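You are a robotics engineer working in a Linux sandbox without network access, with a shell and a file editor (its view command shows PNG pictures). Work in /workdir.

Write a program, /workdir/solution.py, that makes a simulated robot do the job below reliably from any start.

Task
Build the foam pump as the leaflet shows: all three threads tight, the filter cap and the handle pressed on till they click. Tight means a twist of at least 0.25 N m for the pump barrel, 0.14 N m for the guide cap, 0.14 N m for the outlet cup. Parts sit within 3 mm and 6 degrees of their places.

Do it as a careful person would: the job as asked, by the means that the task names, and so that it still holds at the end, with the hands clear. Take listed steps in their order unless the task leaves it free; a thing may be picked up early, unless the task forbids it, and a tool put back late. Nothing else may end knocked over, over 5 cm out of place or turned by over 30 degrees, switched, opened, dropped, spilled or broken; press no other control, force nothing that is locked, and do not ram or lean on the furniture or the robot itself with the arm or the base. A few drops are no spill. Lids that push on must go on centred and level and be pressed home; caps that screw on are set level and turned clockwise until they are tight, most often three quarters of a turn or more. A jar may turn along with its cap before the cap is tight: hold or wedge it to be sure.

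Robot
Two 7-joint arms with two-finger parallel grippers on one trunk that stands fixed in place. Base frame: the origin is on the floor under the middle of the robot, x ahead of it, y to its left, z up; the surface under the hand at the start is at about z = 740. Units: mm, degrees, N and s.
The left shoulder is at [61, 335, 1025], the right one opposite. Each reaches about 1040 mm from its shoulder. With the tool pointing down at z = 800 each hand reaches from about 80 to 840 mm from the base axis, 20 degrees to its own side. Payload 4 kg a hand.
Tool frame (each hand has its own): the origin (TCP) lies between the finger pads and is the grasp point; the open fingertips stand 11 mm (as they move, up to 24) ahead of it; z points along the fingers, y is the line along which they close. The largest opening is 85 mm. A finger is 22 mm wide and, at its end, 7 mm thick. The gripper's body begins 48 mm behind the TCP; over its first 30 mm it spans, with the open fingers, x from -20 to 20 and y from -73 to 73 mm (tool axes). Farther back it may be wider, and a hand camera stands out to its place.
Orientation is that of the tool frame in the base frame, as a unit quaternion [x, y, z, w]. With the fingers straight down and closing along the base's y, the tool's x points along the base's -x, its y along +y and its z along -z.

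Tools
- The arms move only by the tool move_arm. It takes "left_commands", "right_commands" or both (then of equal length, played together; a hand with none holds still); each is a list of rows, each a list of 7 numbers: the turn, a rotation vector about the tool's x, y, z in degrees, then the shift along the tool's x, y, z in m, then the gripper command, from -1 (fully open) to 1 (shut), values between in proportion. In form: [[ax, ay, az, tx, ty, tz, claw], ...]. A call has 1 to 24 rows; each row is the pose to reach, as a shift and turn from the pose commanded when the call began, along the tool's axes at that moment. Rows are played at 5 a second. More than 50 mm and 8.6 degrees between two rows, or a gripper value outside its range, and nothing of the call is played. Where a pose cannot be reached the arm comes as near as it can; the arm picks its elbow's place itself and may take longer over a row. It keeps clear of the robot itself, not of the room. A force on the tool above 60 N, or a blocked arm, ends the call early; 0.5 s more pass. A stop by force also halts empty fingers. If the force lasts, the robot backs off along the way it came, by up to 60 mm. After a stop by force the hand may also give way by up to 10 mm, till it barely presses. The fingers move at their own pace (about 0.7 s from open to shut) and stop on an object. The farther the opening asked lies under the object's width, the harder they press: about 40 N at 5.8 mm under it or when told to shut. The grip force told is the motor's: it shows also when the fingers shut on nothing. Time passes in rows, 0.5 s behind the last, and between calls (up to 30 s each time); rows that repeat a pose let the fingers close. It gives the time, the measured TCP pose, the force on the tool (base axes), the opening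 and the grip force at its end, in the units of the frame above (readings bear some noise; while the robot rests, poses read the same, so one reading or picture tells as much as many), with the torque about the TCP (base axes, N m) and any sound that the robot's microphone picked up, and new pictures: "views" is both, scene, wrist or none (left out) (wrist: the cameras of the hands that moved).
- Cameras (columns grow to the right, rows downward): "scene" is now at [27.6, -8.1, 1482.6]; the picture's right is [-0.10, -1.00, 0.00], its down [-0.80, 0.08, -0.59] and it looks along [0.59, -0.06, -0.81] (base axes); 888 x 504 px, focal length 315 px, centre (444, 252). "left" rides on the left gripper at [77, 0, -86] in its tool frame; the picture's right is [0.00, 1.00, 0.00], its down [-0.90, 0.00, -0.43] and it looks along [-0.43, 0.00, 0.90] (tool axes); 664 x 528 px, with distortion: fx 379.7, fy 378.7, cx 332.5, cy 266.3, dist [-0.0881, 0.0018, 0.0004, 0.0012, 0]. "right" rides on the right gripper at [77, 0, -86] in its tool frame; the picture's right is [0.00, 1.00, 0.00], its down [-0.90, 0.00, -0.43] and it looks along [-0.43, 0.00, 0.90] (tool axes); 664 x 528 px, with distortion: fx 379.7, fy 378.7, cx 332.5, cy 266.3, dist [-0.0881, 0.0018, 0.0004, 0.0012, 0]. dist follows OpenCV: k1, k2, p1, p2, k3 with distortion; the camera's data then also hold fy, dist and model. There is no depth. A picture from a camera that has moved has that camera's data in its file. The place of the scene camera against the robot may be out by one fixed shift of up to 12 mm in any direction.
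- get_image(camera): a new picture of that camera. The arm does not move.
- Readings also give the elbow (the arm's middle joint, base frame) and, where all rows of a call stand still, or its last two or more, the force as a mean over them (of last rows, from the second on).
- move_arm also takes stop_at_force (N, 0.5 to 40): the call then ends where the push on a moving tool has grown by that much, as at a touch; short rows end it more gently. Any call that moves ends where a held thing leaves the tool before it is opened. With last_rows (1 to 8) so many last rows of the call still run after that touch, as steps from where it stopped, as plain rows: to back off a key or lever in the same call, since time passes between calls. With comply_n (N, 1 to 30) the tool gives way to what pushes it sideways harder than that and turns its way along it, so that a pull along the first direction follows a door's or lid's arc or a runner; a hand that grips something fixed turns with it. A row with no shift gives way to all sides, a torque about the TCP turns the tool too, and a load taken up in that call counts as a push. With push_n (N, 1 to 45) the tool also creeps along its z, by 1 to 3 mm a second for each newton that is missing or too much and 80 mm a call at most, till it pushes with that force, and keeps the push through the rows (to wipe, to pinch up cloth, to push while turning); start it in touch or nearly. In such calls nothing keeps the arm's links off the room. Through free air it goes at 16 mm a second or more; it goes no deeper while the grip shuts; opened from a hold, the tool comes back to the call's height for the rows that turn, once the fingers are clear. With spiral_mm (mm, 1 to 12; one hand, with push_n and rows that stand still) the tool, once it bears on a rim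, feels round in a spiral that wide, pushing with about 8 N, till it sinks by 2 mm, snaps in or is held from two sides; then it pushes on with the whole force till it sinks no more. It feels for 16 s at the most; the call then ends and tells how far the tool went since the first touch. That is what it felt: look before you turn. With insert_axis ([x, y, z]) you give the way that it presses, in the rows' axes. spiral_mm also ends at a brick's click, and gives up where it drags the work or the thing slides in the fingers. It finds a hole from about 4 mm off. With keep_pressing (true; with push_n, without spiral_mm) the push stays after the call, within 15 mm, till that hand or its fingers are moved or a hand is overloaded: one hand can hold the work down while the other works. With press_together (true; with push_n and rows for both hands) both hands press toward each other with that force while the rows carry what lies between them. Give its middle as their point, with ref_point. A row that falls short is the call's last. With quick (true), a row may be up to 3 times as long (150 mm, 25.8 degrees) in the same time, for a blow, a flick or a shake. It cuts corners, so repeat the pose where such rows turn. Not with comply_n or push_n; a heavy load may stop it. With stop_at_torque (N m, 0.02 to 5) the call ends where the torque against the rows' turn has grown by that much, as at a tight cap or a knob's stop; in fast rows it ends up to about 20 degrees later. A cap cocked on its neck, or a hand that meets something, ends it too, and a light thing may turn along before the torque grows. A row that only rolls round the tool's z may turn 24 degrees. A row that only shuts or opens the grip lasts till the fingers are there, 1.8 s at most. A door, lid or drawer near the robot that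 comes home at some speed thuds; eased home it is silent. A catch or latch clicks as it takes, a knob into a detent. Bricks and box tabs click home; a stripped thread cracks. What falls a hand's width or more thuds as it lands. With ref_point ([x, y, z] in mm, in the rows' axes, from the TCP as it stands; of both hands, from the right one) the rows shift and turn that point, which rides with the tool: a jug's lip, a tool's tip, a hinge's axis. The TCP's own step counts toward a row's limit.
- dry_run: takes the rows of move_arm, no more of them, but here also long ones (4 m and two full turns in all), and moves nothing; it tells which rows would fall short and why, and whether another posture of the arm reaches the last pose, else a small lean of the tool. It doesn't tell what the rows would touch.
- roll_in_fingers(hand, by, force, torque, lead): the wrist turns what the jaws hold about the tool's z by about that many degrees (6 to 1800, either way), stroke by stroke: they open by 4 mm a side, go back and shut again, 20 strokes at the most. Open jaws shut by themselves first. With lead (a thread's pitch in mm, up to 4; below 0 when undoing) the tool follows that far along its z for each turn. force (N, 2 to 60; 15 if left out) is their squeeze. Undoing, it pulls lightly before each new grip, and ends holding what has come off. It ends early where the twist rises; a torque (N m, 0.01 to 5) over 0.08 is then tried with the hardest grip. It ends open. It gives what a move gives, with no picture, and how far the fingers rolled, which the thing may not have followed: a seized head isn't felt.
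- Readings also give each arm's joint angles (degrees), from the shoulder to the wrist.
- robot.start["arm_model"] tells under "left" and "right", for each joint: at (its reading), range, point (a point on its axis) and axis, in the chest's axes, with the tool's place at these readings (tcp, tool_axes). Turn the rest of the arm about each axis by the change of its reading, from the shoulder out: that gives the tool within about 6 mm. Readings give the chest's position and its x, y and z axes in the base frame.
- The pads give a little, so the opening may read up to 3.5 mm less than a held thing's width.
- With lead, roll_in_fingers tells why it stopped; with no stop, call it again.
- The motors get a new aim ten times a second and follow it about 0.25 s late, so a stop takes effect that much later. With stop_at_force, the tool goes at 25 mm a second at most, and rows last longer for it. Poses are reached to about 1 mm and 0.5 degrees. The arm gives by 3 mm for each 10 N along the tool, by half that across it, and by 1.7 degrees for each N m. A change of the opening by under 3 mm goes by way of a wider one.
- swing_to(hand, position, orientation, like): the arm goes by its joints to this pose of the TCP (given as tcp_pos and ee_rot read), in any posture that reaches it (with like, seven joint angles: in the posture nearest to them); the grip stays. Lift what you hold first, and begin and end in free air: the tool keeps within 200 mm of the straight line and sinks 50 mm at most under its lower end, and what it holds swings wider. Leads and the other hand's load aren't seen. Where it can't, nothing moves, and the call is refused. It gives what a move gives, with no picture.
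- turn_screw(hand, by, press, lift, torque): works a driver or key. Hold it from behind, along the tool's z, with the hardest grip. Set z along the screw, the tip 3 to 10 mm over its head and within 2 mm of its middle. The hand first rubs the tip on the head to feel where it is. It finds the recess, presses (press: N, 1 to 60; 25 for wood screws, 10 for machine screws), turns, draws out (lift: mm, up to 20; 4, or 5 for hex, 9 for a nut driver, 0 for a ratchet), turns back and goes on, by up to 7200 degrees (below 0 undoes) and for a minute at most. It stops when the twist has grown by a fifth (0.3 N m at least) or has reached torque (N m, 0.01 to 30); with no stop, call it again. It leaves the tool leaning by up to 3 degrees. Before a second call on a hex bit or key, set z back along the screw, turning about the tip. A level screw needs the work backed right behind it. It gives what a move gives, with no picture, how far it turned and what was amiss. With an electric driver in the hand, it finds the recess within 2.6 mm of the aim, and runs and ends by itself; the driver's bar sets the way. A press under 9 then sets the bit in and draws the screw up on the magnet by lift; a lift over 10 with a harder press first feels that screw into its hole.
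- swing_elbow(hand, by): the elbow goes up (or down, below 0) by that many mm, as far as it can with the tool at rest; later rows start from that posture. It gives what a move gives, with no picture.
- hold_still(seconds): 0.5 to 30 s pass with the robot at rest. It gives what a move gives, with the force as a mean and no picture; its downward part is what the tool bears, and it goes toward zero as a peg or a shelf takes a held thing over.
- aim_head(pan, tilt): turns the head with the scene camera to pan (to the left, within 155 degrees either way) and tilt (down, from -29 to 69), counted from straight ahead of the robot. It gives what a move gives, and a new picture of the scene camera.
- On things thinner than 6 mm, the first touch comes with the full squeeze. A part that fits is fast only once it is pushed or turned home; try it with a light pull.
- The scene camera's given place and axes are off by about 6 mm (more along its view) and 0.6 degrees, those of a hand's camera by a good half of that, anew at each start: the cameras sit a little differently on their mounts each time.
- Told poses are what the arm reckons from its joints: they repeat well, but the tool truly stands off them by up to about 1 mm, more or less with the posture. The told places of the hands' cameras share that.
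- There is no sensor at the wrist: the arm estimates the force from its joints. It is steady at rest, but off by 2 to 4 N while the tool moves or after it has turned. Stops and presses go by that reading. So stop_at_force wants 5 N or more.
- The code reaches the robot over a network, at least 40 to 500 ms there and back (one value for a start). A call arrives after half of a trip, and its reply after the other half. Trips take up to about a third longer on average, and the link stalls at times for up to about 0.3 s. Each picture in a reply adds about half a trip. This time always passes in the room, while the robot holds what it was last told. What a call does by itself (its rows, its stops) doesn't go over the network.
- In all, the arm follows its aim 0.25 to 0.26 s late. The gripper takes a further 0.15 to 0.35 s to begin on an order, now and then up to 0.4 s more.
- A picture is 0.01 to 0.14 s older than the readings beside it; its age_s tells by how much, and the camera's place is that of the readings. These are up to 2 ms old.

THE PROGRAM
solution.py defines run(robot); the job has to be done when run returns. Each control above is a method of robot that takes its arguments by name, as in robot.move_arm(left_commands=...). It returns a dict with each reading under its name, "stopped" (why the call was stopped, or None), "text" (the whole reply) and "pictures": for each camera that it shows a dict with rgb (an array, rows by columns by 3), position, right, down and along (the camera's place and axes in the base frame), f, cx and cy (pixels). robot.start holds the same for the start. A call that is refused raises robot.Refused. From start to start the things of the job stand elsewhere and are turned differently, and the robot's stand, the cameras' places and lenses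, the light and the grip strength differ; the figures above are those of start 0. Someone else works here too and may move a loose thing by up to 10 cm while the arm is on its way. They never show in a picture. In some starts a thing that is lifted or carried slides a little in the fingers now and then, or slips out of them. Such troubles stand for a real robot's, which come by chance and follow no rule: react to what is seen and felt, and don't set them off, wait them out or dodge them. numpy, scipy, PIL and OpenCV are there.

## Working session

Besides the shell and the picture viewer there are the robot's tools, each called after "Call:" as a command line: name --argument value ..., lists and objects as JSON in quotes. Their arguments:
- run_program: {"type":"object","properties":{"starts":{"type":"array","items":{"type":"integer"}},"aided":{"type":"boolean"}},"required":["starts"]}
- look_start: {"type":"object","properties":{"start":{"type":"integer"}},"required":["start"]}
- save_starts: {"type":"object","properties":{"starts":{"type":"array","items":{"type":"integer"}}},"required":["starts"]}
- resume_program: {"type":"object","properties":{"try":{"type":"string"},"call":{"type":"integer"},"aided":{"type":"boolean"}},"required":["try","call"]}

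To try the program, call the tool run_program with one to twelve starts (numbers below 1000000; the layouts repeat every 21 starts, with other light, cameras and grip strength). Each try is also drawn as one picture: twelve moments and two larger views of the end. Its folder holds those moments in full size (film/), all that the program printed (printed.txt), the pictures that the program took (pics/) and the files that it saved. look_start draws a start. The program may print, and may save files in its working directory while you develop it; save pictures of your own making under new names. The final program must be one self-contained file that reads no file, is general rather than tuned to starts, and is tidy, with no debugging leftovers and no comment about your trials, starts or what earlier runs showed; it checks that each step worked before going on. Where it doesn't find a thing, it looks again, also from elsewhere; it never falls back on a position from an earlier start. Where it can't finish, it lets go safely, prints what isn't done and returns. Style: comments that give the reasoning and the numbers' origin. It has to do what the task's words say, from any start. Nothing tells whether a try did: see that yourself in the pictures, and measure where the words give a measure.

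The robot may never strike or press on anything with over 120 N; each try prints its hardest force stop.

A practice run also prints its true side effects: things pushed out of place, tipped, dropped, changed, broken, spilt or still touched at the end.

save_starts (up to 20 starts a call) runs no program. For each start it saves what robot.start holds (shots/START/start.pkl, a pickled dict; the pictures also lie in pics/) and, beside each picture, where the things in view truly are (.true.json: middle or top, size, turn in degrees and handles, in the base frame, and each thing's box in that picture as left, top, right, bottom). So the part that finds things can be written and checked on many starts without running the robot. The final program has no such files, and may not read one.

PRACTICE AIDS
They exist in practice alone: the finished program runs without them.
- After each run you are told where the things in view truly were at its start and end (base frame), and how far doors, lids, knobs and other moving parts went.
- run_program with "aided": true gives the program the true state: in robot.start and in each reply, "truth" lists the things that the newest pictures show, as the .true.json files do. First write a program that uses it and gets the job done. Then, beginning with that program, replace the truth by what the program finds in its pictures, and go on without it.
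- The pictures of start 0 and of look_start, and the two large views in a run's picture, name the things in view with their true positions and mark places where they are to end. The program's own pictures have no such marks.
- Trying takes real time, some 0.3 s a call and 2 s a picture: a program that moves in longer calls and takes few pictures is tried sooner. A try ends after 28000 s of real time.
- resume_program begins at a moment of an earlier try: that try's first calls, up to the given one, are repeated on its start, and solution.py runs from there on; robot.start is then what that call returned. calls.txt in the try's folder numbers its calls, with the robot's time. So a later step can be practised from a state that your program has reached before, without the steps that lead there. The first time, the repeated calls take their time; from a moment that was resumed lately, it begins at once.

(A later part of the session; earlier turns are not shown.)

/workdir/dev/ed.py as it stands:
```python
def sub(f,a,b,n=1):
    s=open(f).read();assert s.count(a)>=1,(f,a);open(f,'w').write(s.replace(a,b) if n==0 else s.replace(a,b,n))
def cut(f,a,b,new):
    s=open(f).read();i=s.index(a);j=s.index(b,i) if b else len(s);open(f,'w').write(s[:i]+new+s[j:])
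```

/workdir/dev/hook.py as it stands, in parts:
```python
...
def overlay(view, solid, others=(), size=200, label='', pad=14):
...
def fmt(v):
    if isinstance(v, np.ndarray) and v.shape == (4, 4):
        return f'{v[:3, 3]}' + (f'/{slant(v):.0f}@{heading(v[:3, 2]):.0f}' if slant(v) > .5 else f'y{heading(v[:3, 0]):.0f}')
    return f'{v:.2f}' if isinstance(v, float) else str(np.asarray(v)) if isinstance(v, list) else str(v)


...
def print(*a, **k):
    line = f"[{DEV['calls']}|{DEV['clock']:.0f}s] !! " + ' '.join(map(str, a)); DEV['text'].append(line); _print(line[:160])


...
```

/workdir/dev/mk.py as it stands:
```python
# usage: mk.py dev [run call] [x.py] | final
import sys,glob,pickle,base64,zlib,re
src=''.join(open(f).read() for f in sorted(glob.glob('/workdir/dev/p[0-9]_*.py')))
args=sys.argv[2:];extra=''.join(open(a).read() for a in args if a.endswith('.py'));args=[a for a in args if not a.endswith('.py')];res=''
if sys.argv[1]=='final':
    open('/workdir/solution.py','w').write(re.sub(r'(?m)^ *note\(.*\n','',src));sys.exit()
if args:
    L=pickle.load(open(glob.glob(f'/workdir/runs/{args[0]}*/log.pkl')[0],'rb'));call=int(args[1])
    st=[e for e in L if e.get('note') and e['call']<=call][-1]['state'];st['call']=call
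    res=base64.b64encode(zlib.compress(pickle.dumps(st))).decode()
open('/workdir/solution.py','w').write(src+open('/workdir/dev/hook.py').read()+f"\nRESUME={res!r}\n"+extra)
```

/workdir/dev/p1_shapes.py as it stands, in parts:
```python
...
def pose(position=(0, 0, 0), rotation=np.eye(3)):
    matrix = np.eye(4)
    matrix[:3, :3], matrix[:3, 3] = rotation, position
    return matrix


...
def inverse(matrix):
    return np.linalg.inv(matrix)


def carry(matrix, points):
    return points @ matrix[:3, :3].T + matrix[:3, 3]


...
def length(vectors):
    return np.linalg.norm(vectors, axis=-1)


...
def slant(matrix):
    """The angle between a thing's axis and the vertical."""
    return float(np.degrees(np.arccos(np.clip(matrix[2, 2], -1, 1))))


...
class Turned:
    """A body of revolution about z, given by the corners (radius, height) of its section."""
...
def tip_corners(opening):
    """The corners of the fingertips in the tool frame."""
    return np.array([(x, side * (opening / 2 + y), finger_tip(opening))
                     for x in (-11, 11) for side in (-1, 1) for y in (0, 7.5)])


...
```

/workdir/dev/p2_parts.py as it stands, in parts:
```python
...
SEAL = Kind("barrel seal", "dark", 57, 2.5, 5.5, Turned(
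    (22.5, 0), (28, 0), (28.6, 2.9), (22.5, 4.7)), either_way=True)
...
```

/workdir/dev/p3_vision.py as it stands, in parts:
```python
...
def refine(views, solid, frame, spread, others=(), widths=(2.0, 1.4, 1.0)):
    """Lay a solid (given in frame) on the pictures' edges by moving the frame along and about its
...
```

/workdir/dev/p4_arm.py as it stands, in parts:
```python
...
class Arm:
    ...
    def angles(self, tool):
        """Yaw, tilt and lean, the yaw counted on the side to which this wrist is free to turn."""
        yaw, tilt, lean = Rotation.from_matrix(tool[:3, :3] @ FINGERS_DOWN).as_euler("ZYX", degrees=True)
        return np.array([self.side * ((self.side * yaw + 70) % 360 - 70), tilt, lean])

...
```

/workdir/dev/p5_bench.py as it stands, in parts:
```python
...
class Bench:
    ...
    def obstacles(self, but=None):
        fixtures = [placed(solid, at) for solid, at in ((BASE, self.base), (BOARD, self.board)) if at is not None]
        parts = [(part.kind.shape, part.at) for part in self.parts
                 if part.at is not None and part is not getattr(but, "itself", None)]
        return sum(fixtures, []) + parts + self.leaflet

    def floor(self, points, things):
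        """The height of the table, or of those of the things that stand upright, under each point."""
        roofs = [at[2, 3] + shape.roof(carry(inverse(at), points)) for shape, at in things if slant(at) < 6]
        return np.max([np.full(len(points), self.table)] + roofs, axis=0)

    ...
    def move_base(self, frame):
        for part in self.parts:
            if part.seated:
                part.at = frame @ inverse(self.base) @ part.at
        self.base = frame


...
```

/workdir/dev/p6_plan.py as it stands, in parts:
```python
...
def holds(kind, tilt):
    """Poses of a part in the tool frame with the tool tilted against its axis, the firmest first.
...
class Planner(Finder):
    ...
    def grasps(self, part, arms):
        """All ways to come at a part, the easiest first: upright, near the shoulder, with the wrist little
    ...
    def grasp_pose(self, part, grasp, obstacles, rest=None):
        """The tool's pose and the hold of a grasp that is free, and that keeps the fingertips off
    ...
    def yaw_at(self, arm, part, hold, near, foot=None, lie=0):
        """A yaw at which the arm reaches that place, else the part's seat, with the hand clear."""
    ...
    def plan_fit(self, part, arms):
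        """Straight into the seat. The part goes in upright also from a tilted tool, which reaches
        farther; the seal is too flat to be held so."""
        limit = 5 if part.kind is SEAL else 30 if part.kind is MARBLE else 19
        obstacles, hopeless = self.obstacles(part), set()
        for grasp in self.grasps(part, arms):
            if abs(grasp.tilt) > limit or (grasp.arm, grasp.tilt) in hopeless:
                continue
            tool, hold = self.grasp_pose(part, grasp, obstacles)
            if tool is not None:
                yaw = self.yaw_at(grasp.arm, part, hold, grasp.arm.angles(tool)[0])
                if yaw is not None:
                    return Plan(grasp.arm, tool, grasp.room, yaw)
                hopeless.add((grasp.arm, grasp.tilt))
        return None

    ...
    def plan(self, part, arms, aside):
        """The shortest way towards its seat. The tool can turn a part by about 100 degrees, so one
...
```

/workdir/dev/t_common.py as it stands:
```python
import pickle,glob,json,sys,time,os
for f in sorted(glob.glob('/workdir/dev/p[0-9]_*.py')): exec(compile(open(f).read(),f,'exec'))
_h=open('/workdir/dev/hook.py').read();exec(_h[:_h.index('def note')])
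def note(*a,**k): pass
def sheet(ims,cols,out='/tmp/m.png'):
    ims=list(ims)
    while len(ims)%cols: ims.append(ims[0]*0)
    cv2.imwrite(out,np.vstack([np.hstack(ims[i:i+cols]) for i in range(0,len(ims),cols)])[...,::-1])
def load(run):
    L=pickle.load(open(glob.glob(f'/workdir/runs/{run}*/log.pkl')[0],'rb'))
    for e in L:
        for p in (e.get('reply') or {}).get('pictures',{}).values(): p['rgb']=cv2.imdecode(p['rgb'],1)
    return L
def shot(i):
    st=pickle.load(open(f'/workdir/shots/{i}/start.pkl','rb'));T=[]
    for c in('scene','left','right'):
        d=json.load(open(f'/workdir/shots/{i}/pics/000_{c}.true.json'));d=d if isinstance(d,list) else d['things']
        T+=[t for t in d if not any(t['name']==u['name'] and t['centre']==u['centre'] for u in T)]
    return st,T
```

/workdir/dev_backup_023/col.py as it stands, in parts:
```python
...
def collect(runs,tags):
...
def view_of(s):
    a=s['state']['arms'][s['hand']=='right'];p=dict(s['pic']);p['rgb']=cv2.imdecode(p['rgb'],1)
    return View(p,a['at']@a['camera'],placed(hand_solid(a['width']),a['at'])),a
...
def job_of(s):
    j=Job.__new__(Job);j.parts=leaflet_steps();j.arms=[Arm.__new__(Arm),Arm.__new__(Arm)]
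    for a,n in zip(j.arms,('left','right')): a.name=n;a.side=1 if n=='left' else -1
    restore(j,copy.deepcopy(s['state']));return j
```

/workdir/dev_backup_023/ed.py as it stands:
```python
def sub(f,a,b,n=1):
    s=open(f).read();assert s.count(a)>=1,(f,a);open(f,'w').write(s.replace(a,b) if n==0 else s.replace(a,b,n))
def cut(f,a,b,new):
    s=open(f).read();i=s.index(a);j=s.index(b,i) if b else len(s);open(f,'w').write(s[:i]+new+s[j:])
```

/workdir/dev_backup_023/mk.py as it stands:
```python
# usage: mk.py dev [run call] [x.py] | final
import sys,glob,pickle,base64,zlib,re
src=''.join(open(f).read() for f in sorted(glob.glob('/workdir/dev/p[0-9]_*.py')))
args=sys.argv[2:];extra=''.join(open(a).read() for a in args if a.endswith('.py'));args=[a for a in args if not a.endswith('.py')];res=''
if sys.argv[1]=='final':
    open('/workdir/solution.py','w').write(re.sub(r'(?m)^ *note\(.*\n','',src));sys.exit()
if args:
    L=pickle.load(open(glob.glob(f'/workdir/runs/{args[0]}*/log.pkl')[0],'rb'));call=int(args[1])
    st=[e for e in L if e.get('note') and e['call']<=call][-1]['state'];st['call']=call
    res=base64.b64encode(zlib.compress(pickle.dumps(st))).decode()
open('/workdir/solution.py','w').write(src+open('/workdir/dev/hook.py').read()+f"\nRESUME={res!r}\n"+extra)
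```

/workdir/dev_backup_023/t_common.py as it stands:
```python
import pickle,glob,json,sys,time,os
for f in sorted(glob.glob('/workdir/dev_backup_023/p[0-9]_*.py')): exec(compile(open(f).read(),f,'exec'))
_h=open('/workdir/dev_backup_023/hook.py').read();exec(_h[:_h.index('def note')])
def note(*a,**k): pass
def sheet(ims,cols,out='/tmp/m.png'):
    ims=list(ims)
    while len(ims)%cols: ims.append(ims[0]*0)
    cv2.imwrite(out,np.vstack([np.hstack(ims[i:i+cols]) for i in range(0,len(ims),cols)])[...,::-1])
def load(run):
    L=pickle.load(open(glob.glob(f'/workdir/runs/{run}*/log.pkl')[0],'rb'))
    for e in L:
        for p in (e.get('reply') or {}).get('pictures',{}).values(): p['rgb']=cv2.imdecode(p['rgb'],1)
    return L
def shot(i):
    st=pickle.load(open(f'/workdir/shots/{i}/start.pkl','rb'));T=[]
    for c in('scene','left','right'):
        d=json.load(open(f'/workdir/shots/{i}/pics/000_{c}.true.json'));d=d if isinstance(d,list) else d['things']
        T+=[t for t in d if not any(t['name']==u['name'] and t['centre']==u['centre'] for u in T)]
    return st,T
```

View /tmp/m.png

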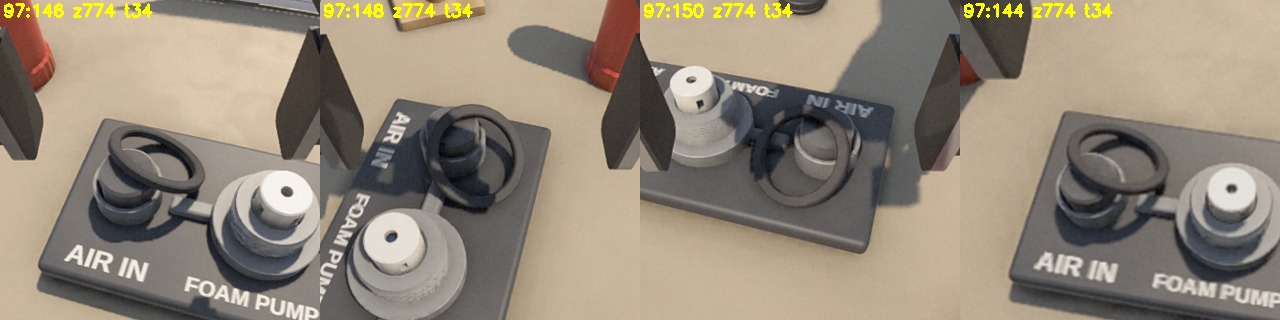

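```bash
cd /workdir/dev; cat > k10.py <<'E'
from col import *
L=pickle.load(open(glob.glob('/workdir/runs/025_start97/log.pkl')[0],'rb'))
e=[e for e in L if e.get('note')=='fallen'][-1];j=job_of(e);p=j.parts[5];p.at=e['at'];p.failed=[];print(fmt(p.at) if 0 else p.at.round(2),slant(p.at))
obs=j.obstacles(p);G=j.grasps(p,j.arms);print(len(G))
import collections;C=collections.Counter()
for g in G:
    width,options=p.kind.width,holds(p.kind,g.tilt);tools=g.frame@inverse(options)
    tips=np.array([carry(tool,np.r_[tip_corners(width),tip_corners(width+g.room)]) for tool in tools]).reshape(-1,3)
    free=(tips[:,2]>j.floor(tips,obs)+.9).reshape(-1,16).all(axis=1)
    tool,hold=j.grasp_pose(p,g,obs)
    t2,_=j.grasp_pose(p,g,obs,pose())
    if tool is not None: C[(g.arm.name,g.tilt,g.room,'ok',t2 is not None, j.yaw_at(g.arm,p,hold,30))]+=1
    else: C[('no',free.any())]+=1
for k,v in sorted(C.items(),key=str): print(k,v)
E
python3 k10.py
```

```text
[[  0.7   0.5   0.5 672.3]
 [ -0.4   0.8  -0.3 116.5]
 [ -0.6   0.    0.8 772.3]
 [  0.    0.    0.    1. ]] 33.15203872950546
264
('left', 102, 18, 'ok', False, None) 1
('left', 102, 7, 'ok', False, None) 1
('left', 103, 18, 'ok', False, None) 1
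('left', 103, 7, 'ok', False, None) 1
('left', 23, 7, 'ok', False, np.int64(105)) 1
('left', 29, 18, 'ok', False, np.int64(90)) 1
('left', 29, 7, 'ok', False, np.int64(90)) 1
('left', 32, 18, 'ok', False, np.int64(90)) 1
('left', 32, 7, 'ok', False, np.int64(90)) 1
('left', 33, 7, 'ok', False, np.int64(90)) 1
('left', 39, 18, 'ok', False, np.int64(90)) 1
('left', 39, 7, 'ok', False, np.int64(90)) 1
('left', 42, 18, 'ok', False, np.int64(90)) 1
('left', 42, 7, 'ok', False, np.int64(90)) 1
('left', 43, 7, 'ok', False, np.int64(90)) 1
('left', 44, 18, 'ok', False, np.int64(90)) 1
('left', 44, 7, 'ok', False, np.int64(90)) 1
('left', 48, 18, 'ok', False, np.int64(90)) 1
('left', 48, 7, 'ok', False, np.int64(90)) 1
('left', 51, 18, 'ok', False, np.int64(90)) 1
('left', 51, 7, 'ok', False, np.int64(90)) 1
('left', 52, 7, 'ok', False, np.int64(90)) 1
('left', 59, 18, 'ok', False, np.int64(90)) 1
('left', 59, 7, 'ok', False, np.int64(90)) 1
('left', 62, 18, 'ok', False, np.int64(105)) 1
('left', 62, 7, 'ok', False, np.int64(105)) 1
('left', 63, 7, 'ok', False, np.int64(105)) 1
('left', 74, 18, 'ok', False, None) 1
('left', 74, 7, 'ok', False, None) 1
('left', 77, 18, 'ok', False, None) 1
('left', 77, 7, 'ok', False, None) 1
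('left', 78, 18, 'ok', False, None) 1
('left', 78, 7, 'ok', False, None) 1
('left', 84, 18, 'ok', False, None) 1
('left', 84, 7, 'ok', False, None) 1
('left', 87, 18, 'ok', False, None) 1
('left', 87, 7, 'ok', False, None) 1
('left', 88, 18, 'ok', False, None) 1
('left', 88, 7, 'ok', False, None) 1
('left', 99, 18, 'ok', False, None) 1
('left', 99, 7, 'ok', False, None) 1
('no', np.False_) 132
('no', np.True_) 80
('right', -25, 7, 'ok', False, np.int64(15)) 1
('right', -68, 18, 'ok', False, None) 1
('right', -68, 7, 'ok', False, None) 1
('right', 103, 18, 'ok', False, None) 1
('right', 103, 7, 'ok', False, None) 1
('right', 25, 7, 'ok', False, np.int64(-120)) 1
('right', 63, 7, 'ok', False, np.int64(-165)) 1
('right', 78, 18, 'ok', False, None) 1
('right', 78, 7, 'ok', False, None) 1
('right', 88, 18, 'ok', False, None) 1
('right', 88, 7, 'ok', False, None) 1
```

```bash
cd /workdir/dev; cat > /tmp/e.py <<'E'
from ed import *
sub('p6_plan.py','''        farther; the seal is too flat to be held so."""
        limit = 5 if part.kind is SEAL else''','''        farther; the seal is too flat to be held so, unless it leans on something."""
        limit = 5 + slant(part.at) if part.kind is SEAL else''')
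E
python3 - < /tmp/e.py; cat >> k10.py <<'E'
pl=j.plan(p,j.arms,False);print(pl.arm.name,pl.arm.angles(pl.tool),pl.room,pl.yaw,pl.foot)
E
python3 k10.py | tail -1; rm /tmp/views.pkl; python3 mk.py dev
```

```text
left [135.6  -0.2   8.1] 18 135 None
```

Call:
run_program --starts '[93,100,101,102,103,104,105,106,107,108]' --aided true

```text
start 93: the program ran to its end; ended at 1084 s after 336 calls; force stops 0; side effects: none; picture: runs/026_start93/film.png
truly, at the start (base frame, mm): marble middle [455.0, 267.0, 748.0], turned 57.0 degrees; valve cage middle [718.0, 264.0, 750.0], turned 83.0 degrees; marble middle [494.0, 26.0, 748.0], turned -81.0 degrees; valve cage middle [747.0, 312.0, 750.0], turned -23.0 degrees; barrel seal middle [604.0, 233.0, 760.0], turned -100.0 degrees; piston middle [722.0, -5.0, 803.0], turned 146.0 degrees; rubber buffer middle [690.0, -211.0, 745.0], turned 13.0 degrees; air filter middle [608.0, -361.0, 753.0], turned 119.0 degrees; pump barrel middle [820.0, 335.0, 792.0], turned 139.0 degrees; guide cap middle [557.0, -452.0, 751.0], turned -46.0 degrees; pump handle middle [433.0, -459.0, 753.0], turned -26.0 degrees; outlet cup middle [689.0, -304.0, 763.0], turned 123.0 degrees; filter cap middle [443.0, -181.0, 755.0], turned 29.0 degrees; parts board middle [595.0, 183.0, 749.0], turned -100.0 degrees; foam pump base middle [605.0, -50.0, 763.0], turned -90.0 degrees
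truly, at the end (base frame, mm): marble middle [605.0, -50.0, 784.0], turned -9.0 degrees; valve cage middle [605.0, -128.0, 789.0], turned 81.0 degrees; marble middle [605.0, -128.0, 785.0], turned -45.0 degrees; valve cage middle [606.0, -50.0, 788.0], turned -24.0 degrees; barrel seal middle [605.0, -50.0, 769.0], turned -100.0 degrees; piston middle [605.0, -50.0, 859.0], turned 149.0 degrees; rubber buffer middle [605.0, -49.0, 893.0], turned 14.0 degrees; air filter middle [606.0, 28.0, 770.0], turned 117.0 degrees; pump barrel middle [605.0, -50.0, 824.0], turned 165.0 degrees; guide cap middle [605.0, -50.0, 876.0], turned -47.0 degrees; pump handle middle [605.0, -50.0, 921.0], turned -27.0 degrees; outlet cup middle [605.0, -128.0, 797.0], turned 125.0 degrees; filter cap middle [605.0, 28.0, 772.0], turned 28.0 degrees
[182|520s] !! pump barrel: it slipped out of the fingers
[336|1084s] !! The pump is built.
cpu 112

start 100: the program ran to its end; ended at 1004 s after 331 calls; force stops 0; side effects: none; picture: runs/026_start100/film.png
truly, at the start (base frame, mm): marble middle [683.0, 349.0, 748.0], turned 144.0 degrees; valve cage middle [711.0, 494.0, 750.0], turned -26.0 degrees; marble middle [812.0, 379.0, 748.0], turned -99.0 degrees; valve cage middle [633.0, 259.0, 750.0], turned 12.0 degrees; barrel seal middle [450.0, 350.0, 760.0], turned -99.0 degrees; piston middle [554.0, 496.0, 803.0], turned 99.0 degrees; rubber buffer middle [699.0, 84.0, 745.0], turned -180.0 degrees; air filter middle [856.0, -180.0, 753.0], turned 98.0 degrees; pump barrel middle [716.0, 190.0, 792.0], turned 43.0 degrees; guide cap middle [342.0, -161.0, 751.0], turned 66.0 degrees; pump handle middle [576.0, -223.0, 753.0], turned 115.0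 degrees; outlet cup middle [453.0, -176.0, 763.0], turned 153.0 degrees; filter cap middle [604.0, -131.0, 755.0], turned -175.0 degrees; parts board middle [442.0, 300.0, 749.0], turned -99.0 degrees; foam pump base middle [605.0, 100.0, 763.0], turned -90.0 degrees
truly, at the end (base frame, mm): valve cage middle [602.0, 23.0, 789.0], turned -27.0 degrees; marble middle [602.0, 22.0, 785.0], turned -100.0 degrees; barrel seal middle [604.0, 101.0, 769.0], turned -101.0 degrees; rubber buffer middle [604.0, 100.0, 893.0], turned -180.0 degrees; air filter middle [607.0, 178.0, 770.0], turned 119.0 degrees; pump barrel middle [604.0, 100.0, 824.0], turned 27.0 degrees; guide cap middle [604.0, 100.0, 876.0], turned 65.0 degrees; pump handle middle [604.0, 101.0, 921.0], turned 129.0 degrees; outlet cup middle [602.0, 22.0, 797.0], turned 152.0 degrees; filter cap middle [606.0, 178.0, 772.0], turned -177.0 degrees; parts board middle [442.0, 300.0, 749.0], turned -99.0 degrees
[69|160s] !! valve cage: it does not go in
[96|215s] !! air filter: it is not where it was
[127|285s] !! barrel seal: it does not go in
[331|1004s] !! The pump is built.
cpu 73

start 101: the program ran to its end; ended at 1030 s after 330 calls; force stops 0; side effects: none; picture: runs/026_start101/film.png
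truly, at the start (base frame, mm): marble middle [438.0, 319.0, 748.0], turned 83.0 degrees; valve cage middle [456.0, 250.0, 750.0], turned 123.0 degrees; marble middle [480.0, -64.0, 748.0], turned -126.0 degrees; valve cage middle [788.0, 71.0, 750.0], turned 158.0 degrees; barrel seal middle [548.0, 332.0, 760.0], turned -60.0 degrees; piston middle [737.0, 262.0, 803.0], turned 117.0 degrees; rubber buffer middle [718.0, 6.0, 745.0], turned -129.0 degrees; air filter middle [646.0, -119.0, 753.0], turned 39.0 degrees; pump barrel middle [773.0, 189.0, 792.0], turned -89.0 degrees; guide cap middle [580.0, -176.0, 751.0], turned 91.0 degrees; pump handle middle [343.0, -291.0, 753.0], turned 46.0 degrees; outlet cup middle [455.0, 141.0, 763.0], turned 170.0 degrees; filter cap middle [651.0, -379.0, 755.0], turned 5.0 degrees; parts board middle [574.0, 288.0, 749.0], turned -60.0 degrees; foam pump base middle [605.0, 50.0, 763.0], turned -90.0 degrees
truly, at the end (base frame, mm): marble middle [605.0, -28.0, 785.0], turned 85.0 degrees; valve cage middle [605.0, -28.0, 789.0], turned 123.0 degrees; barrel seal middle [605.0, 50.0, 769.0], turned -60.0 degrees; rubber buffer middle [605.0, 50.0, 893.0], turned -130.0 degrees; air filter middle [605.0, 128.0, 770.0], turned 39.0 degrees; pump barrel middle [605.0, 50.0, 824.0], turned -100.0 degrees; guide cap middle [605.0, 50.0, 876.0], turned 88.0 degrees; pump handle middle [605.0, 50.0, 921.0], turned 15.0 degrees; outlet cup middle [605.0, -28.0, 797.0], turned 172.0 degrees; filter cap middle [605.0, 128.0, 773.0], turned 5.0 degrees
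[330|1030s] !! The pump is built.
cpu 71

start 102: the program ran to its end; ended at 1016 s after 316 calls; force stops 0; side effects: none; picture: runs/026_start102/film.png
truly, at the start (base frame, mm): marble middle [639.0, 133.0, 748.0], turned 135.0 degrees; valve cage middle [642.0, 191.0, 750.0], turned -29.0 degrees; marble middle [494.0, 30.0, 748.0], turned 56.0 degrees; valve cage middle [541.0, 369.0, 750.0], turned -76.0 degrees; barrel seal middle [403.0, 218.0, 760.0], turned -58.0 degrees; piston middle [679.0, 346.0, 803.0], turned 20.0 degrees; rubber buffer middle [515.0, -200.0, 745.0], turned -1.0 degrees; air filter middle [341.0, -297.0, 753.0], turned 8.0 degrees; pump barrel middle [714.0, -40.0, 792.0], turned -177.0 degrees; guide cap middle [554.0, -266.0, 751.0], turned -5.0 degrees; pump handle middle [730.0, -195.0, 753.0], turned -20.0 degrees; outlet cup middle [398.0, -374.0, 763.0], turned 52.0 degrees; filter cap middle [739.0, -537.0, 755.0], turned 68.0 degrees; parts board middle [430.0, 175.0, 749.0], turned -58.0 degrees; foam pump base middle [605.0, -50.0, 763.0], turned -90.0 degrees
truly, at the end (base frame, mm): valve cage middle [604.0, -128.0, 789.0], turned -30.0 degrees; marble middle [605.0, -128.0, 785.0], turned 121.0 degrees; barrel seal middle [605.0, -50.0, 769.0], turned -58.0 degrees; piston middle [605.0, -50.0, 859.0], turned 19.0 degrees; rubber buffer middle [605.0, -50.0, 893.0], turned -1.0 degrees; air filter middle [605.0, 28.0, 770.0], turned 6.0 degrees; pump barrel middle [605.0, -50.0, 824.0], turned 170.0 degrees; guide cap middle [605.0, -50.0, 876.0], turned -8.0 degrees; pump handle middle [605.0, -50.0, 921.0], turned -20.0 degrees; outlet cup middle [605.0, -128.0, 797.0],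 turned 52.0 degrees; filter cap middle [605.0, 28.0, 772.0], turned 68.0 degrees
[268|924s] !! rubber buffer: it does not go in
[273|934s] !! rubber buffer: it does not go in
[278|943s] !! rubber buffer: it does not go in
[286|955s] !! rubber buffer: it does not go in
[316|1016s] !! The pump is built.
cpu 68

start 103: the program ran to its end; ended at 1026 s after 296 calls; force stops 0; side effects: none; picture: runs/026_start103/film.png
truly, at the start (base frame, mm): marble middle [683.0, 270.0, 748.0], turned 27.0 degrees; valve cage middle [697.0, 368.0, 750.0], turned -99.0 degrees; marble middle [487.0, 106.0, 748.0], turned 57.0 degrees; valve cage middle [726.0, 308.0, 750.0], turned -23.0 degrees; barrel seal middle [616.0, 245.0, 760.0], turned -89.0 degrees; piston middle [799.0, -54.0, 803.0], turned -131.0 degrees; rubber buffer middle [592.0, -290.0, 745.0], turned 42.0 degrees; air filter middle [551.0, -68.0, 753.0], turned 114.0 degrees; pump barrel middle [729.0, 165.0, 792.0], turned 85.0 degrees; guide cap middle [799.0, -179.0, 751.0], turned 157.0 degrees; pump handle middle [799.0, -296.0, 753.0], turned 70.0 degrees; outlet cup middle [526.0, -148.0, 763.0], turned -16.0 degrees; filter cap middle [753.0, -505.0, 755.0], turned 95.0 degrees; parts board middle [617.0, 194.0, 749.0], turned -89.0 degrees; foam pump base middle [655.0, -50.0, 763.0], turned -90.0 degrees
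truly, at the end (base frame, mm): marble middle [654.0, -128.0, 785.0], turned -2.0 degrees; valve cage middle [655.0, -128.0, 789.0], turned -131.0 degrees; valve cage middle [654.0, -51.0, 788.0], turned -22.0 degrees; barrel seal middle [654.0, -50.0, 769.0], turned -89.0 degrees; piston middle [654.0, -50.0, 859.0], turned -132.0 degrees; rubber buffer middle [655.0, -50.0, 893.0], turned 43.0 degrees; air filter middle [655.0, 28.0, 770.0], turned 115.0 degrees; pump barrel middle [655.0, -50.0, 824.0], turned 76.0 degrees; guide cap middle [655.0, -50.0, 876.0], turned 155.0 degrees; pump handle middle [654.0, -50.0, 921.0], turned 70.0 degrees; outlet cup middle [654.0, -128.0, 797.0], turned -15.0 degrees; filter cap middle [654.0, 28.0, 773.0], turned 95.0 degrees
[296|1026s] !! The pump is built.
cpu 66

start 104: the program ran to its end; ended at 1005 s after 308 calls; force stops 0; side effects: none; picture: runs/026_start104/film.png
truly, at the start (base frame, mm): marble middle [517.0, 85.0, 748.0], turned 99.0 degrees; valve cage middle [880.0, 282.0, 750.0], turned -104.0 degrees; marble middle [789.0, 341.0, 748.0], turned -147.0 degrees; valve cage middle [548.0, 240.0, 750.0], turned 101.0 degrees; barrel seal middle [683.0, 332.0, 760.0], turned -102.0 degrees; piston middle [833.0, 215.0, 803.0], turned -15.0 degrees; rubber buffer middle [529.0, -84.0, 745.0], turned -11.0 degrees; air filter middle [458.0, -120.0, 753.0], turned -118.0 degrees; pump barrel middle [700.0, 463.0, 792.0], turned -74.0 degrees; guide cap middle [772.0, -70.0, 751.0], turned -165.0 degrees; pump handle middle [588.0, -274.0, 753.0], turned -54.0 degrees; outlet cup middle [461.0, -436.0, 763.0], turned 45.0 degrees; filter cap middle [734.0, -231.0, 755.0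], turned -30.0 degrees; parts board middle [673.0, 282.0, 749.0], turned -102.0 degrees; foam pump base middle [655.0, 50.0, 763.0], turned -90.0 degrees
truly, at the end (base frame, mm): marble middle [654.0, -28.0, 785.0], turned 129.0 degrees; valve cage middle [653.0, -28.0, 789.0], turned -104.0 degrees; barrel seal middle [654.0, 50.0, 769.0], turned -103.0 degrees; rubber buffer middle [655.0, 50.0, 893.0], turned -11.0 degrees; air filter middle [656.0, 128.0, 770.0], turned -117.0 degrees; pump barrel middle [655.0, 50.0, 824.0], turned -88.0 degrees; guide cap middle [655.0, 50.0, 876.0], turned -167.0 degrees; pump handle middle [654.0, 49.0, 921.0], turned -40.0 degrees; outlet cup middle [654.0, -28.0, 797.0], turned 46.0 degrees; filter cap middle [655.0, 128.0, 772.0], turned -1.0 degrees
[86|199s] !! air filter: the fingers did not close on it
[308|1005s] !! The pump is built.
cpu 72

start 105: the program ran to its end; ended at 1016 s after 309 calls; force stops 0; side effects: none; picture: runs/026_start105/film.png
truly, at the start (base frame, mm): marble middle [767.0, 69.0, 748.0], turned 15.0 degrees; valve cage middle [381.0, 59.0, 750.0], turned -19.0 degrees; marble middle [622.0, 176.0, 748.0], turned 131.0 degrees; valve cage middle [688.0, 437.0, 750.0], turned 89.0 degrees; barrel seal middle [530.0, 314.0, 760.0], turned -79.0 degrees; piston middle [717.0, 302.0, 803.0], turned -171.0 degrees; rubber buffer middle [759.0, -189.0, 745.0], turned 134.0 degrees; air filter middle [670.0, -203.0, 753.0], turned -135.0 degrees; pump barrel middle [801.0, 389.0, 792.0], turned -133.0 degrees; guide cap middle [663.0, -435.0, 751.0], turned 148.0 degrees; pump handle middle [817.0, -278.0, 753.0], turned -179.0 degrees; outlet cup middle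 [726.0, -62.0, 763.0], turned 117.0 degrees; filter cap middle [591.0, -258.0, 755.0], turned 94.0 degrees; parts board middle [540.0, 264.0, 749.0], turned -79.0 degrees; foam pump base middle [605.0, 0.0, 763.0], turned -90.0 degrees
truly, at the end (base frame, mm): marble middle [605.0, -78.0, 785.0], turned 77.0 degrees; valve cage middle [605.0, -78.0, 789.0], turned 89.0 degrees; barrel seal middle [605.0, 0.0, 769.0], turned -78.0 degrees; rubber buffer middle [605.0, 0.0, 893.0], turned 135.0 degrees; air filter middle [605.0, 78.0, 770.0], turned -133.0 degrees; pump barrel middle [605.0, 0.0, 824.0], turned -143.0 degrees; guide cap middle [605.0, 0.0, 876.0], turned 151.0 degrees; pump handle middle [605.0, 0.0, 921.0], turned -180.0 degrees; outlet cup middle [605.0, -78.0, 797.0], turned 119.0 degrees; filter cap middle [605.0, 78.0, 773.0], turned 94.0 degrees
[309|1016s] !! The pump is built.
cpu 67

start 106: the program ran to its end; ended at 1009 s after 300 calls; force stops 0; side effects: none; picture: runs/026_start106/film.png
truly, at the start (base frame, mm): marble middle [732.0, 160.0, 748.0], turned -14.0 degrees; valve cage middle [678.0, 336.0, 750.0], turned -87.0 degrees; marble middle [467.0, 120.0, 748.0], turned -123.0 degrees; valve cage middle [389.0, 203.0, 750.0], turned 147.0 degrees; barrel seal middle [530.0, 295.0, 760.0], turned -81.0 degrees; piston middle [827.0, 263.0, 803.0], turned -45.0 degrees; rubber buffer middle [368.0, -346.0, 745.0], turned 59.0 degrees; air filter middle [608.0, -328.0, 753.0], turned -177.0 degrees; pump barrel middle [649.0, 194.0, 792.0], turned 98.0 degrees; guide cap middle [571.0, -211.0, 751.0], turned 125.0 degrees; pump handle middle [762.0, -369.0, 753.0], turned -14.0 degrees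; outlet cup middle [678.0, -233.0, 763.0], turned 120.0 degrees; filter cap middle [751.0, -61.0, 755.0], turned -56.0 degrees; parts board middle [538.0, 244.0, 749.0], turned -81.0 degrees; foam pump base middle [605.0, 0.0, 763.0], turned -90.0 degrees
truly, at the end (base frame, mm): valve cage middle [602.0, -77.0, 789.0], turned -88.0 degrees; marble middle [601.0, -77.0, 785.0], turned -122.0 degrees; barrel seal middle [603.0, 1.0, 769.0], turned -83.0 degrees; rubber buffer middle [603.0, 1.0, 893.0], turned 36.0 degrees; air filter middle [605.0, 80.0, 770.0], turned -178.0 degrees; pump barrel middle [603.0, 1.0, 824.0], turned 83.0 degrees; guide cap middle [603.0, 1.0, 876.0], turned 124.0 degrees; pump handle middle [603.0, 2.0, 921.0], turned -14.0 degrees; outlet cup middle [601.0, -77.0, 797.0], turned 120.0 degrees; filter cap middle [605.0, 79.0, 772.0], turned -58.0 degrees
[300|1009s] !! The pump is built.
cpu 65

start 107: the program ran to its end; ended at 995 s after 302 calls; force stops 0; side effects: none; picture: runs/026_start107/film.png
truly, at the start (base frame, mm): marble middle [799.0, 130.0, 748.0], turned -165.0 degrees; valve cage middle [727.0, -41.0, 750.0], turned -118.0 degrees; marble middle [739.0, 26.0, 748.0], turned 131.0 degrees; valve cage middle [737.0, 305.0, 750.0], turned -37.0 degrees; barrel seal middle [444.0, 218.0, 760.0], turned -93.0 degrees; piston middle [722.0, 95.0, 803.0], turned -97.0 degrees; rubber buffer middle [573.0, -388.0, 745.0], turned -21.0 degrees; air filter middle [778.0, -181.0, 753.0], turned 31.0 degrees; pump barrel middle [729.0, 200.0, 792.0], turned -26.0 degrees; guide cap middle [435.0, -72.0, 751.0], turned 176.0 degrees; pump handle middle [435.0, -511.0, 753.0], turned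 22.0 degrees; outlet cup middle [526.0, -284.0, 763.0], turned -178.0 degrees; filter cap middle [668.0, -314.0, 755.0], turned -40.0 degrees; parts board middle [441.0, 167.0, 749.0], turned -93.0 degrees; foam pump base middle [605.0, -100.0, 763.0], turned -90.0 degrees
truly, at the end (base frame, mm): valve cage middle [605.0, -178.0, 789.0], turned -118.0 degrees; barrel seal middle [604.0, -100.0, 769.0], turned -92.0 degrees; piston middle [605.0, -100.0, 859.0], turned -127.0 degrees; rubber buffer middle [605.0, -100.0, 893.0], turned -21.0 degrees; air filter middle [605.0, -22.0, 770.0], turned 29.0 degrees; pump barrel middle [605.0, -100.0, 824.0], turned -39.0 degrees; guide cap middle [605.0, -100.0, 876.0], turned 176.0 degrees; pump handle middle [605.0, -100.0, 921.0], turned 22.0 degrees; outlet cup middle [605.0, -178.0, 797.0], turned -177.0 degrees; filter cap middle [605.0, -22.0, 773.0], turned -40.0 degrees
[302|995s] !! The pump is built.
cpu 79

start 108: the program ran to its end; ended at 976 s after 314 calls; force stops 0; side effects: none; picture: runs/026_start108/film.png
truly, at the start (base frame, mm): marble middle [461.0, 66.0, 748.0], turned -80.0 degrees; valve cage middle [435.0, 134.0, 750.0], turned 118.0 degrees; marble middle [663.0, 129.0, 748.0], turned -20.0 degrees; valve cage middle [436.0, 275.0, 750.0], turned 116.0 degrees; barrel seal middle [559.0, 230.0, 760.0], turned -89.0 degrees; piston middle [724.0, 290.0, 803.0], turned -127.0 degrees; rubber buffer middle [590.0, -349.0, 745.0], turned -25.0 degrees; air filter middle [622.0, -244.0, 753.0], turned 13.0 degrees; pump barrel middle [884.0, 210.0, 792.0], turned -101.0 degrees; guide cap middle [705.0, -274.0, 751.0], turned -70.0 degrees; pump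 handle middle [473.0, -318.0, 753.0], turned 105.0 degrees; outlet cup middle [504.0, -193.0, 763.0], turned -41.0 degrees; filter cap middle [735.0, -146.0, 755.0], turned 97.0 degrees; parts board middle [560.0, 179.0, 749.0], turned -89.0 degrees; foam pump base middle [605.0, -50.0, 763.0], turned -90.0 degrees
truly, at the end (base frame, mm): marble middle [605.0, -128.0, 785.0], turned -163.0 degrees; valve cage middle [605.0, -129.0, 789.0], turned 104.0 degrees; barrel seal middle [605.0, -51.0, 769.0], turned -90.0 degrees; piston middle [605.0, -50.0, 859.0], turned -127.0 degrees; rubber buffer middle [605.0, -50.0, 893.0], turned -25.0 degrees; air filter middle [605.0, 28.0, 770.0], turned 13.0 degrees; pump barrel middle [605.0, -50.0, 824.0], turned -113.0 degrees; guide cap middle [605.0, -50.0, 876.0], turned -71.0 degrees; pump handle middle [605.0, -50.0, 921.0], turned 105.0 degrees; outlet cup middle [605.0, -128.0, 797.0], turned -38.0 degrees; filter cap middle [605.0, 28.0, 773.0], turned 97.0 degrees
[314|976s] !! The pump is built.
cpu 65
```

```bash
cd /workdir/dev; f(){ awk -v a=$2 -v b=$3 '{match($0,/[0-9]+/);n=substr($0,RSTART,RLENGTH)+0; if(n>=a&&n<=b)print}' ../runs/026_start$1/notes.txt | grep -v "tall " | cut -c1-190; echo; }; f 102 255 296; f 100 58 76; f 100 120 134; f 104 78 100
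```

```text
[255|900s] base [603.7 -49.  739.9]y-90 fit=0.61
[255|900s] seated guide cap 0.59 [0.2 0.1 0.8]y-0 fit=0.74 ERR [-1.3  0.8  1.3] z865 t0 y-8
[255|900s] step rubber buffer
[257|904s] measure rubber buffer 0.80 [ 514.3 -200.1  739.9]y0 fit=0.65 ERR [-0.7 -0.1  0.3] z740 t0 y-1
[257|904s] plan rubber buffer right [-30.   0.   0.] 18 -30 None 0
[262|912s] grip rubber buffer 28.10 24.60 [ 0.  -0.1  0.1]
[265|918s] hold rubber buffer [-0.5 -0.1 -0.2]y0 [-0.9 -0.1  0.3]/1@180 0.80 fit=0.78 ERR [-0.3 -0.5 -1.1] z937 t0 y-1
[265|918s] base [603.5 -49.2 739.9]y-90 fit=0.58
[267|923s] insert rubber buffer 0 [ 0.2 -0.4 32.3] [0.3 0.7 1.5] None ERR [-0.2 -0.6 -0.2] z920 t0 y-1
[268|924s] !! rubber buffer: it does not go in
[270|927s] hold rubber buffer [-0.1 -0.   0.2]y-0 [-0.5 -0.   0.6]/1@-180 0.81 fit=0.79 ERR [-0.4 -0.  -1.2] z936 t0 y-1
[270|927s] base [603.4 -49.1 739.9]y-90 fit=0.57
[272|932s] insert rubber buffer 0 [ 0.8 -0.4 31.6] [0.4 0.2 0.1] None ERR [ 0.3 -0.5 -0.9] z919 t0 y-1
[273|934s] !! rubber buffer: it does not go in
[275|936s] hold rubber buffer [-0.1 -0.   0.1]y0 [-0.3 -0.   0.3]/1@-180 0.80 fit=0.77 ERR [ 0.6 -0.3 -0.9] z936 t1 y-1
[275|936s] base [603.9 -49.  739.9]y-90 fit=0.62
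[277|942s] insert rubber buffer 0 [ 0.5 -0.1 31.9] [-0.5  0.2  1.9] None ERR [ 0.2 -0.5 -0.7] z919 t0 y-1
[278|943s] !! rubber buffer: it does not go in
[280|946s] hold rubber buffer [-0.1  0.   0.1]y-0 [-0.3 -0.   0.3]y0 0.81 fit=0.78 ERR [ 0.4  0.1 -1.1] z936 t0 y-2
[280|946s] base [603.4 -49.2 739.9]y-90 fit=0.56
[285|954s] insert rubber buffer 0 [ 0.2 -0.2 32.6] [-0.3 -0.6  1.6] None ERR [-0.1  0.1 -1. ] z920 t0 y-1
[286|955s] !! rubber buffer: it does not go in
[288|958s] hold rubber buffer [-0.1 -0.   0. ]y0 [-0.2 -0.   0.2]y-0 0.81 fit=0.79 ERR [ 0.6 -0.6 -1. ] z937 t0 y-1
[288|958s] base [603.8 -49.3 739.9]y-90 fit=0.61
[290|965s] insert rubber buffer 0 [ 0.4 -0.2 -0.9] [0.9 0.  0.6] None ERR [-0.3 -0.4 -1.4] z887 t0 y-1
[294|970s] base [603.8 -49.4 739.9]y-90 fit=0.63
[294|970s] seated rubber buffer 0.55 [ 0.6 -0.7  0.4]y-0 fit=0.68 ERR [-0.9 -0.  -0.2] z887 t0 y-1
[294|970s] step pump handle
[296|975s] measure pump handle 0.76 [ 729.1 -194.2  739.9]y0 fit=0.75 ERR [-0.9  0.8  0.4] z740 t0 y-20
[296|975s] plan pump handle right [-30.   0.   0.] 18 -30 None 0

[59|142s] measure valve cage 0.86 [632.3 258.1 739.7]y0 fit=0.94 ERR [-0.7 -0.9 -0.6] z740 t0 y12
[59|142s] plan valve cage left [30.  0.  0.] 18 30 None 0
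[62|148s] grip valve cage 23.10 43.20 [-2.   1.8  0.5]
[65|153s] hold valve cage [ 0.1  0.  -0.6]y-0 [ 0.4  0.  -1.1]y-0 0.84 fit=0.81 ERR [-0.  -0.1  0.5] z807 t0 y12
[65|153s] base [605.   99.5 739.7]y-90 fit=0.73
[68|159s] insert valve cage 0.82 [0.4 0.3 5.2] [0.6 0.5 1. ] None ERR [-0.7 -1.2  0.4] z783 t0 y12
[69|160s] !! valve cage: it does not go in
[71|162s] hold valve cage [ 0.1 -0.  -0.1]y-0 [ 0.2  0.  -0.4]y0 0.80 fit=0.80 ERR [-1.  -0.4  0. ] z806 t0 y12
[71|162s] base [604.8  99.5 739.7]y-90 fit=0.72
[74|168s] insert valve cage 0.93 [ 0.2 -0.1  0.9] [ 0.   0.2 -0.1] None ERR [-1.  -0.5  0.1] z778 t0 y12

[120|270s] grip barrel seal 56.80 43.30 [-0.3 -0.5 -0.3]
[124|278s] hold barrel seal [-0.5 -0.1 -0.2]/3@180 [-0.1 -0.3 -0.9]/3@180 0.64 fit=0.60 ERR [-0.5  0.3 -1.5] z811 t2 y-99
[124|278s] base [605.4  99.7 739.7]y-90 fit=0.69
[126|284s] insert barrel seal 4.49 [ 0.3 -0.3 15.1] [-1.6  1.5  0.3] None ERR [-0.3 -0.6 -1.3] z779 t5 y-100
[127|285s] !! barrel seal: it does not go in
[129|288s] hold barrel seal [ 0.3 -0.  -0.2]/4@-180 [ 0.3 -0.2 -0.7]/6@-180 0.73 fit=0.55 ERR [ 0.8 -0.1 -0.5] z809 t5 y-100
[129|288s] base [605.6  99.7 739.7]y-90 fit=0.67
[131|294s] insert barrel seal 6.34 [-0.2  0.6  6.7] [ 0.2 -1.2 -0.7] None ERR [ 0.4  0.3 -0.7] z771 t3 y-99

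[80|191s] measure air filter 0.71 [ 458.6 -120.5  740.7]y0 fit=0.68 ERR [ 0.6 -0.5  0.8] z740 t0 y-118
[80|191s] plan air filter left [30.  0.  0.] 18 30 None 0
[84|197s] grip air filter 21.30 0.00 [ 0.2  1.4 -0.5]
[86|199s] !! air filter: the fingers did not close on it
[86|199s] step air filter
[89|209s] sight air filter 0.76 [390.8 -91.8 740.7]y0 ERR [ 0.8 -0.8  0.8] z740 t0 y-115
[95|224s] fallen air filter 0.73 [390.1 -91.  740.7]y-25 fit=0.73 ERR [ 0.1 -0.   0.8] z740 t0 y-115
[98|238s] measure air filter 0.70 [390.1 -90.9 740.7]y-25 fit=0.69 ERR [0.1 0.1 0.8] z740 t0 y-115
[98|238s] plan air filter left [0. 0. 0.] 18 0 None 0
```

```bash
cd /workdir/runs; for r in 021 022 024 025 026; do for f in $r*/notes.txt; do grep -h "does not go in" $f | sed 's/.*!! //;s/:.*//' | uniq -c | sed "s|^ *|${f%/*} |"; done; done | awk '{n=$2; $2=""; print n, $0}' | sort -k3,4 -k1,1nr | column -c 200; ls -d 02[12456]* | wc -l
```

```text
54bash: column: command not found
```

```bash
cd /workdir/runs; for r in 021 022 024 025 026; do for f in $r*/notes.txt; do grep -h "does not go in" $f | sed 's/.*!! //;s/:.*//' | uniq -c | sed "s|^ *|${f%/*} |"; done; done | awk '{k=$3" "$4; a[k]=a[k]" "$1":"$2} END{for(k in a)print k, a[k]}' | sed 's/_start/-/g'
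```

```text
valve cage  026-100:1
outlet cup  022-58:1
rubber buffer  021-42:1 021-61:2 022-71:1 022-72:2 024-85:1 024-88:1 025-92:2 026-102:4
piston   022-79:1 024-81:1
filter cap  024-90:54
barrel seal  021-58:1 021-63:1 022-71:2 026-100:1
```

```bash
cd /workdir/dev; cat > k11.py <<'E'
from col import *
S=collect(['021','022','024','025','026'],{'hold','base','insert'})
out=[]
for a,b,c in zip(S,S[1:],S[2:]):
    if (a['tag'],b['tag'],c['tag'])==('hold','base','insert') and a['run']==c['run'] and a['raw'][0] in('rubber buffer','pump handle','guide cap','piston'):
        b['kind']=a['raw'][0];b['dz']=c['raw'][2][2];b['off']=c['raw'][2][:2];b['short']=c['raw'][1];out.append(b)
pickle.dump(out,open('/tmp/ins.pkl','wb'));print(len(out))
E
python3 k11.py; cat > k12.py <<'E'
from col import *
np.set_printoptions(suppress=True,precision=1,linewidth=200)
S=pickle.load(open('/tmp/ins.pkl','rb'));ims=[];R=[]
TIP=Turned((0,95),(5.9,95),(5.9,123.6),(4.8,125),(0,125))
for s in S:
    if s['kind']!=sys.argv[1]: continue
    j=job_of(s);j.move_base(s['raw'][0]);view,a=view_of(s);arm=j.arms[s['hand']=='right']
    p=j.parts[9];others=arm.load()
    fr,fit=refine([view],[(TIP,pose())],p.at,[1,1,0,0,0,0],others,(2.5,1.5,1))
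    d=(fr-p.at)[:2,3];ax=a['at'][:2,:2]
    blocked=s['dz']>15;R.append((blocked,*(d-s['off'])@ax,*d@ax))
    if blocked or len(ims)<6: ims.append(overlay(view,[(TIP,fr)],others,label=f"{s['run'][-3:]} {'B' if blocked else ''} {d@ax}"))
    if blocked: print(s['run'],s['call'],'tip-base',d@ax,'miss',(d-s['off'])@ax,round(fit,2))
R=np.array(R)
for b in(0,1): 
    r=R[R[:,0]==b];print('blocked' if b else 'ok',len(r),'miss mean',r[:,1:3].mean(0),'sd',r[:,1:3].std(0),'|miss|',np.sort(length(r[:,1:3])))
sheet(ims[:24],8)
E
python3 k12.py "rubber buffer"
```

```text
200
021_start42 245 tip-base [-1.  -0.5] miss [-0.6 -0.7] 0.75
021_start61 246 tip-base [ 0.6 -0. ] miss [ 1.4 -0.9] 0.81
021_start61 252 tip-base [ 0.6 -0.1] miss [1.1 0. ] 0.78
022_start71 253 tip-base [0.2 0. ] miss [ 0.6 -1.2] 0.73
022_start72 260 tip-base [-0.9 -0.3] miss [-0.5 -0.4] 0.8
022_start72 266 tip-base [-0.7 -0.2] miss [-0.6 -1. ] 0.83
024_start85 335 tip-base [ 0.1 -0.7] miss [ 0.6 -1.5] 0.77
024_start88 422 tip-base [-0.4 -0.5] miss [-0.  -1.7] 0.79
025_start92 449 tip-base [-1.2 -0.5] miss [-0.8 -1. ] 0.63
025_start92 454 tip-base [-1.3 -0.3] miss [-1.7 -0.5] 0.65
026_start102 265 tip-base [-1.3 -0.7] miss [-0.9 -0.5] 0.73
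026_start102 270 tip-base [-1.1 -0.7] miss [-0.3 -0.7] 0.69
026_start102 275 tip-base [-0.9 -0.7] miss [-0.4 -0.9] 0.71
026_start102 280 tip-base [-0.9 -0.5] miss [-0.7 -0.4] 0.65
ok 46 miss mean [-0.  -0.2] sd [0.5 0.4] |miss| [0.1 0.2 0.3 0.3 0.3 0.3 0.3 0.4 0.4 0.4 0.4 0.4 0.4 0.4 0.4 0.4 0.4 0.4 0.5 0.5 0.5 0.5 0.5 0.5 0.6 0.6 0.6 0.6 0.7 0.7 0.7 0.8 0.8 0.8 0.8 0.9 0.9 1.  1.  1.  1.1 1.1 1.2 1.2 1.3 1.3]
blocked 14 miss mean [-0.2 -0.8] sd [0.8 0.4] |miss| [0.6 0.7 0.8 1.  1.  1.  1.1 1.2 1.3 1.4 1.6 1.6 1.7 1.8]
```

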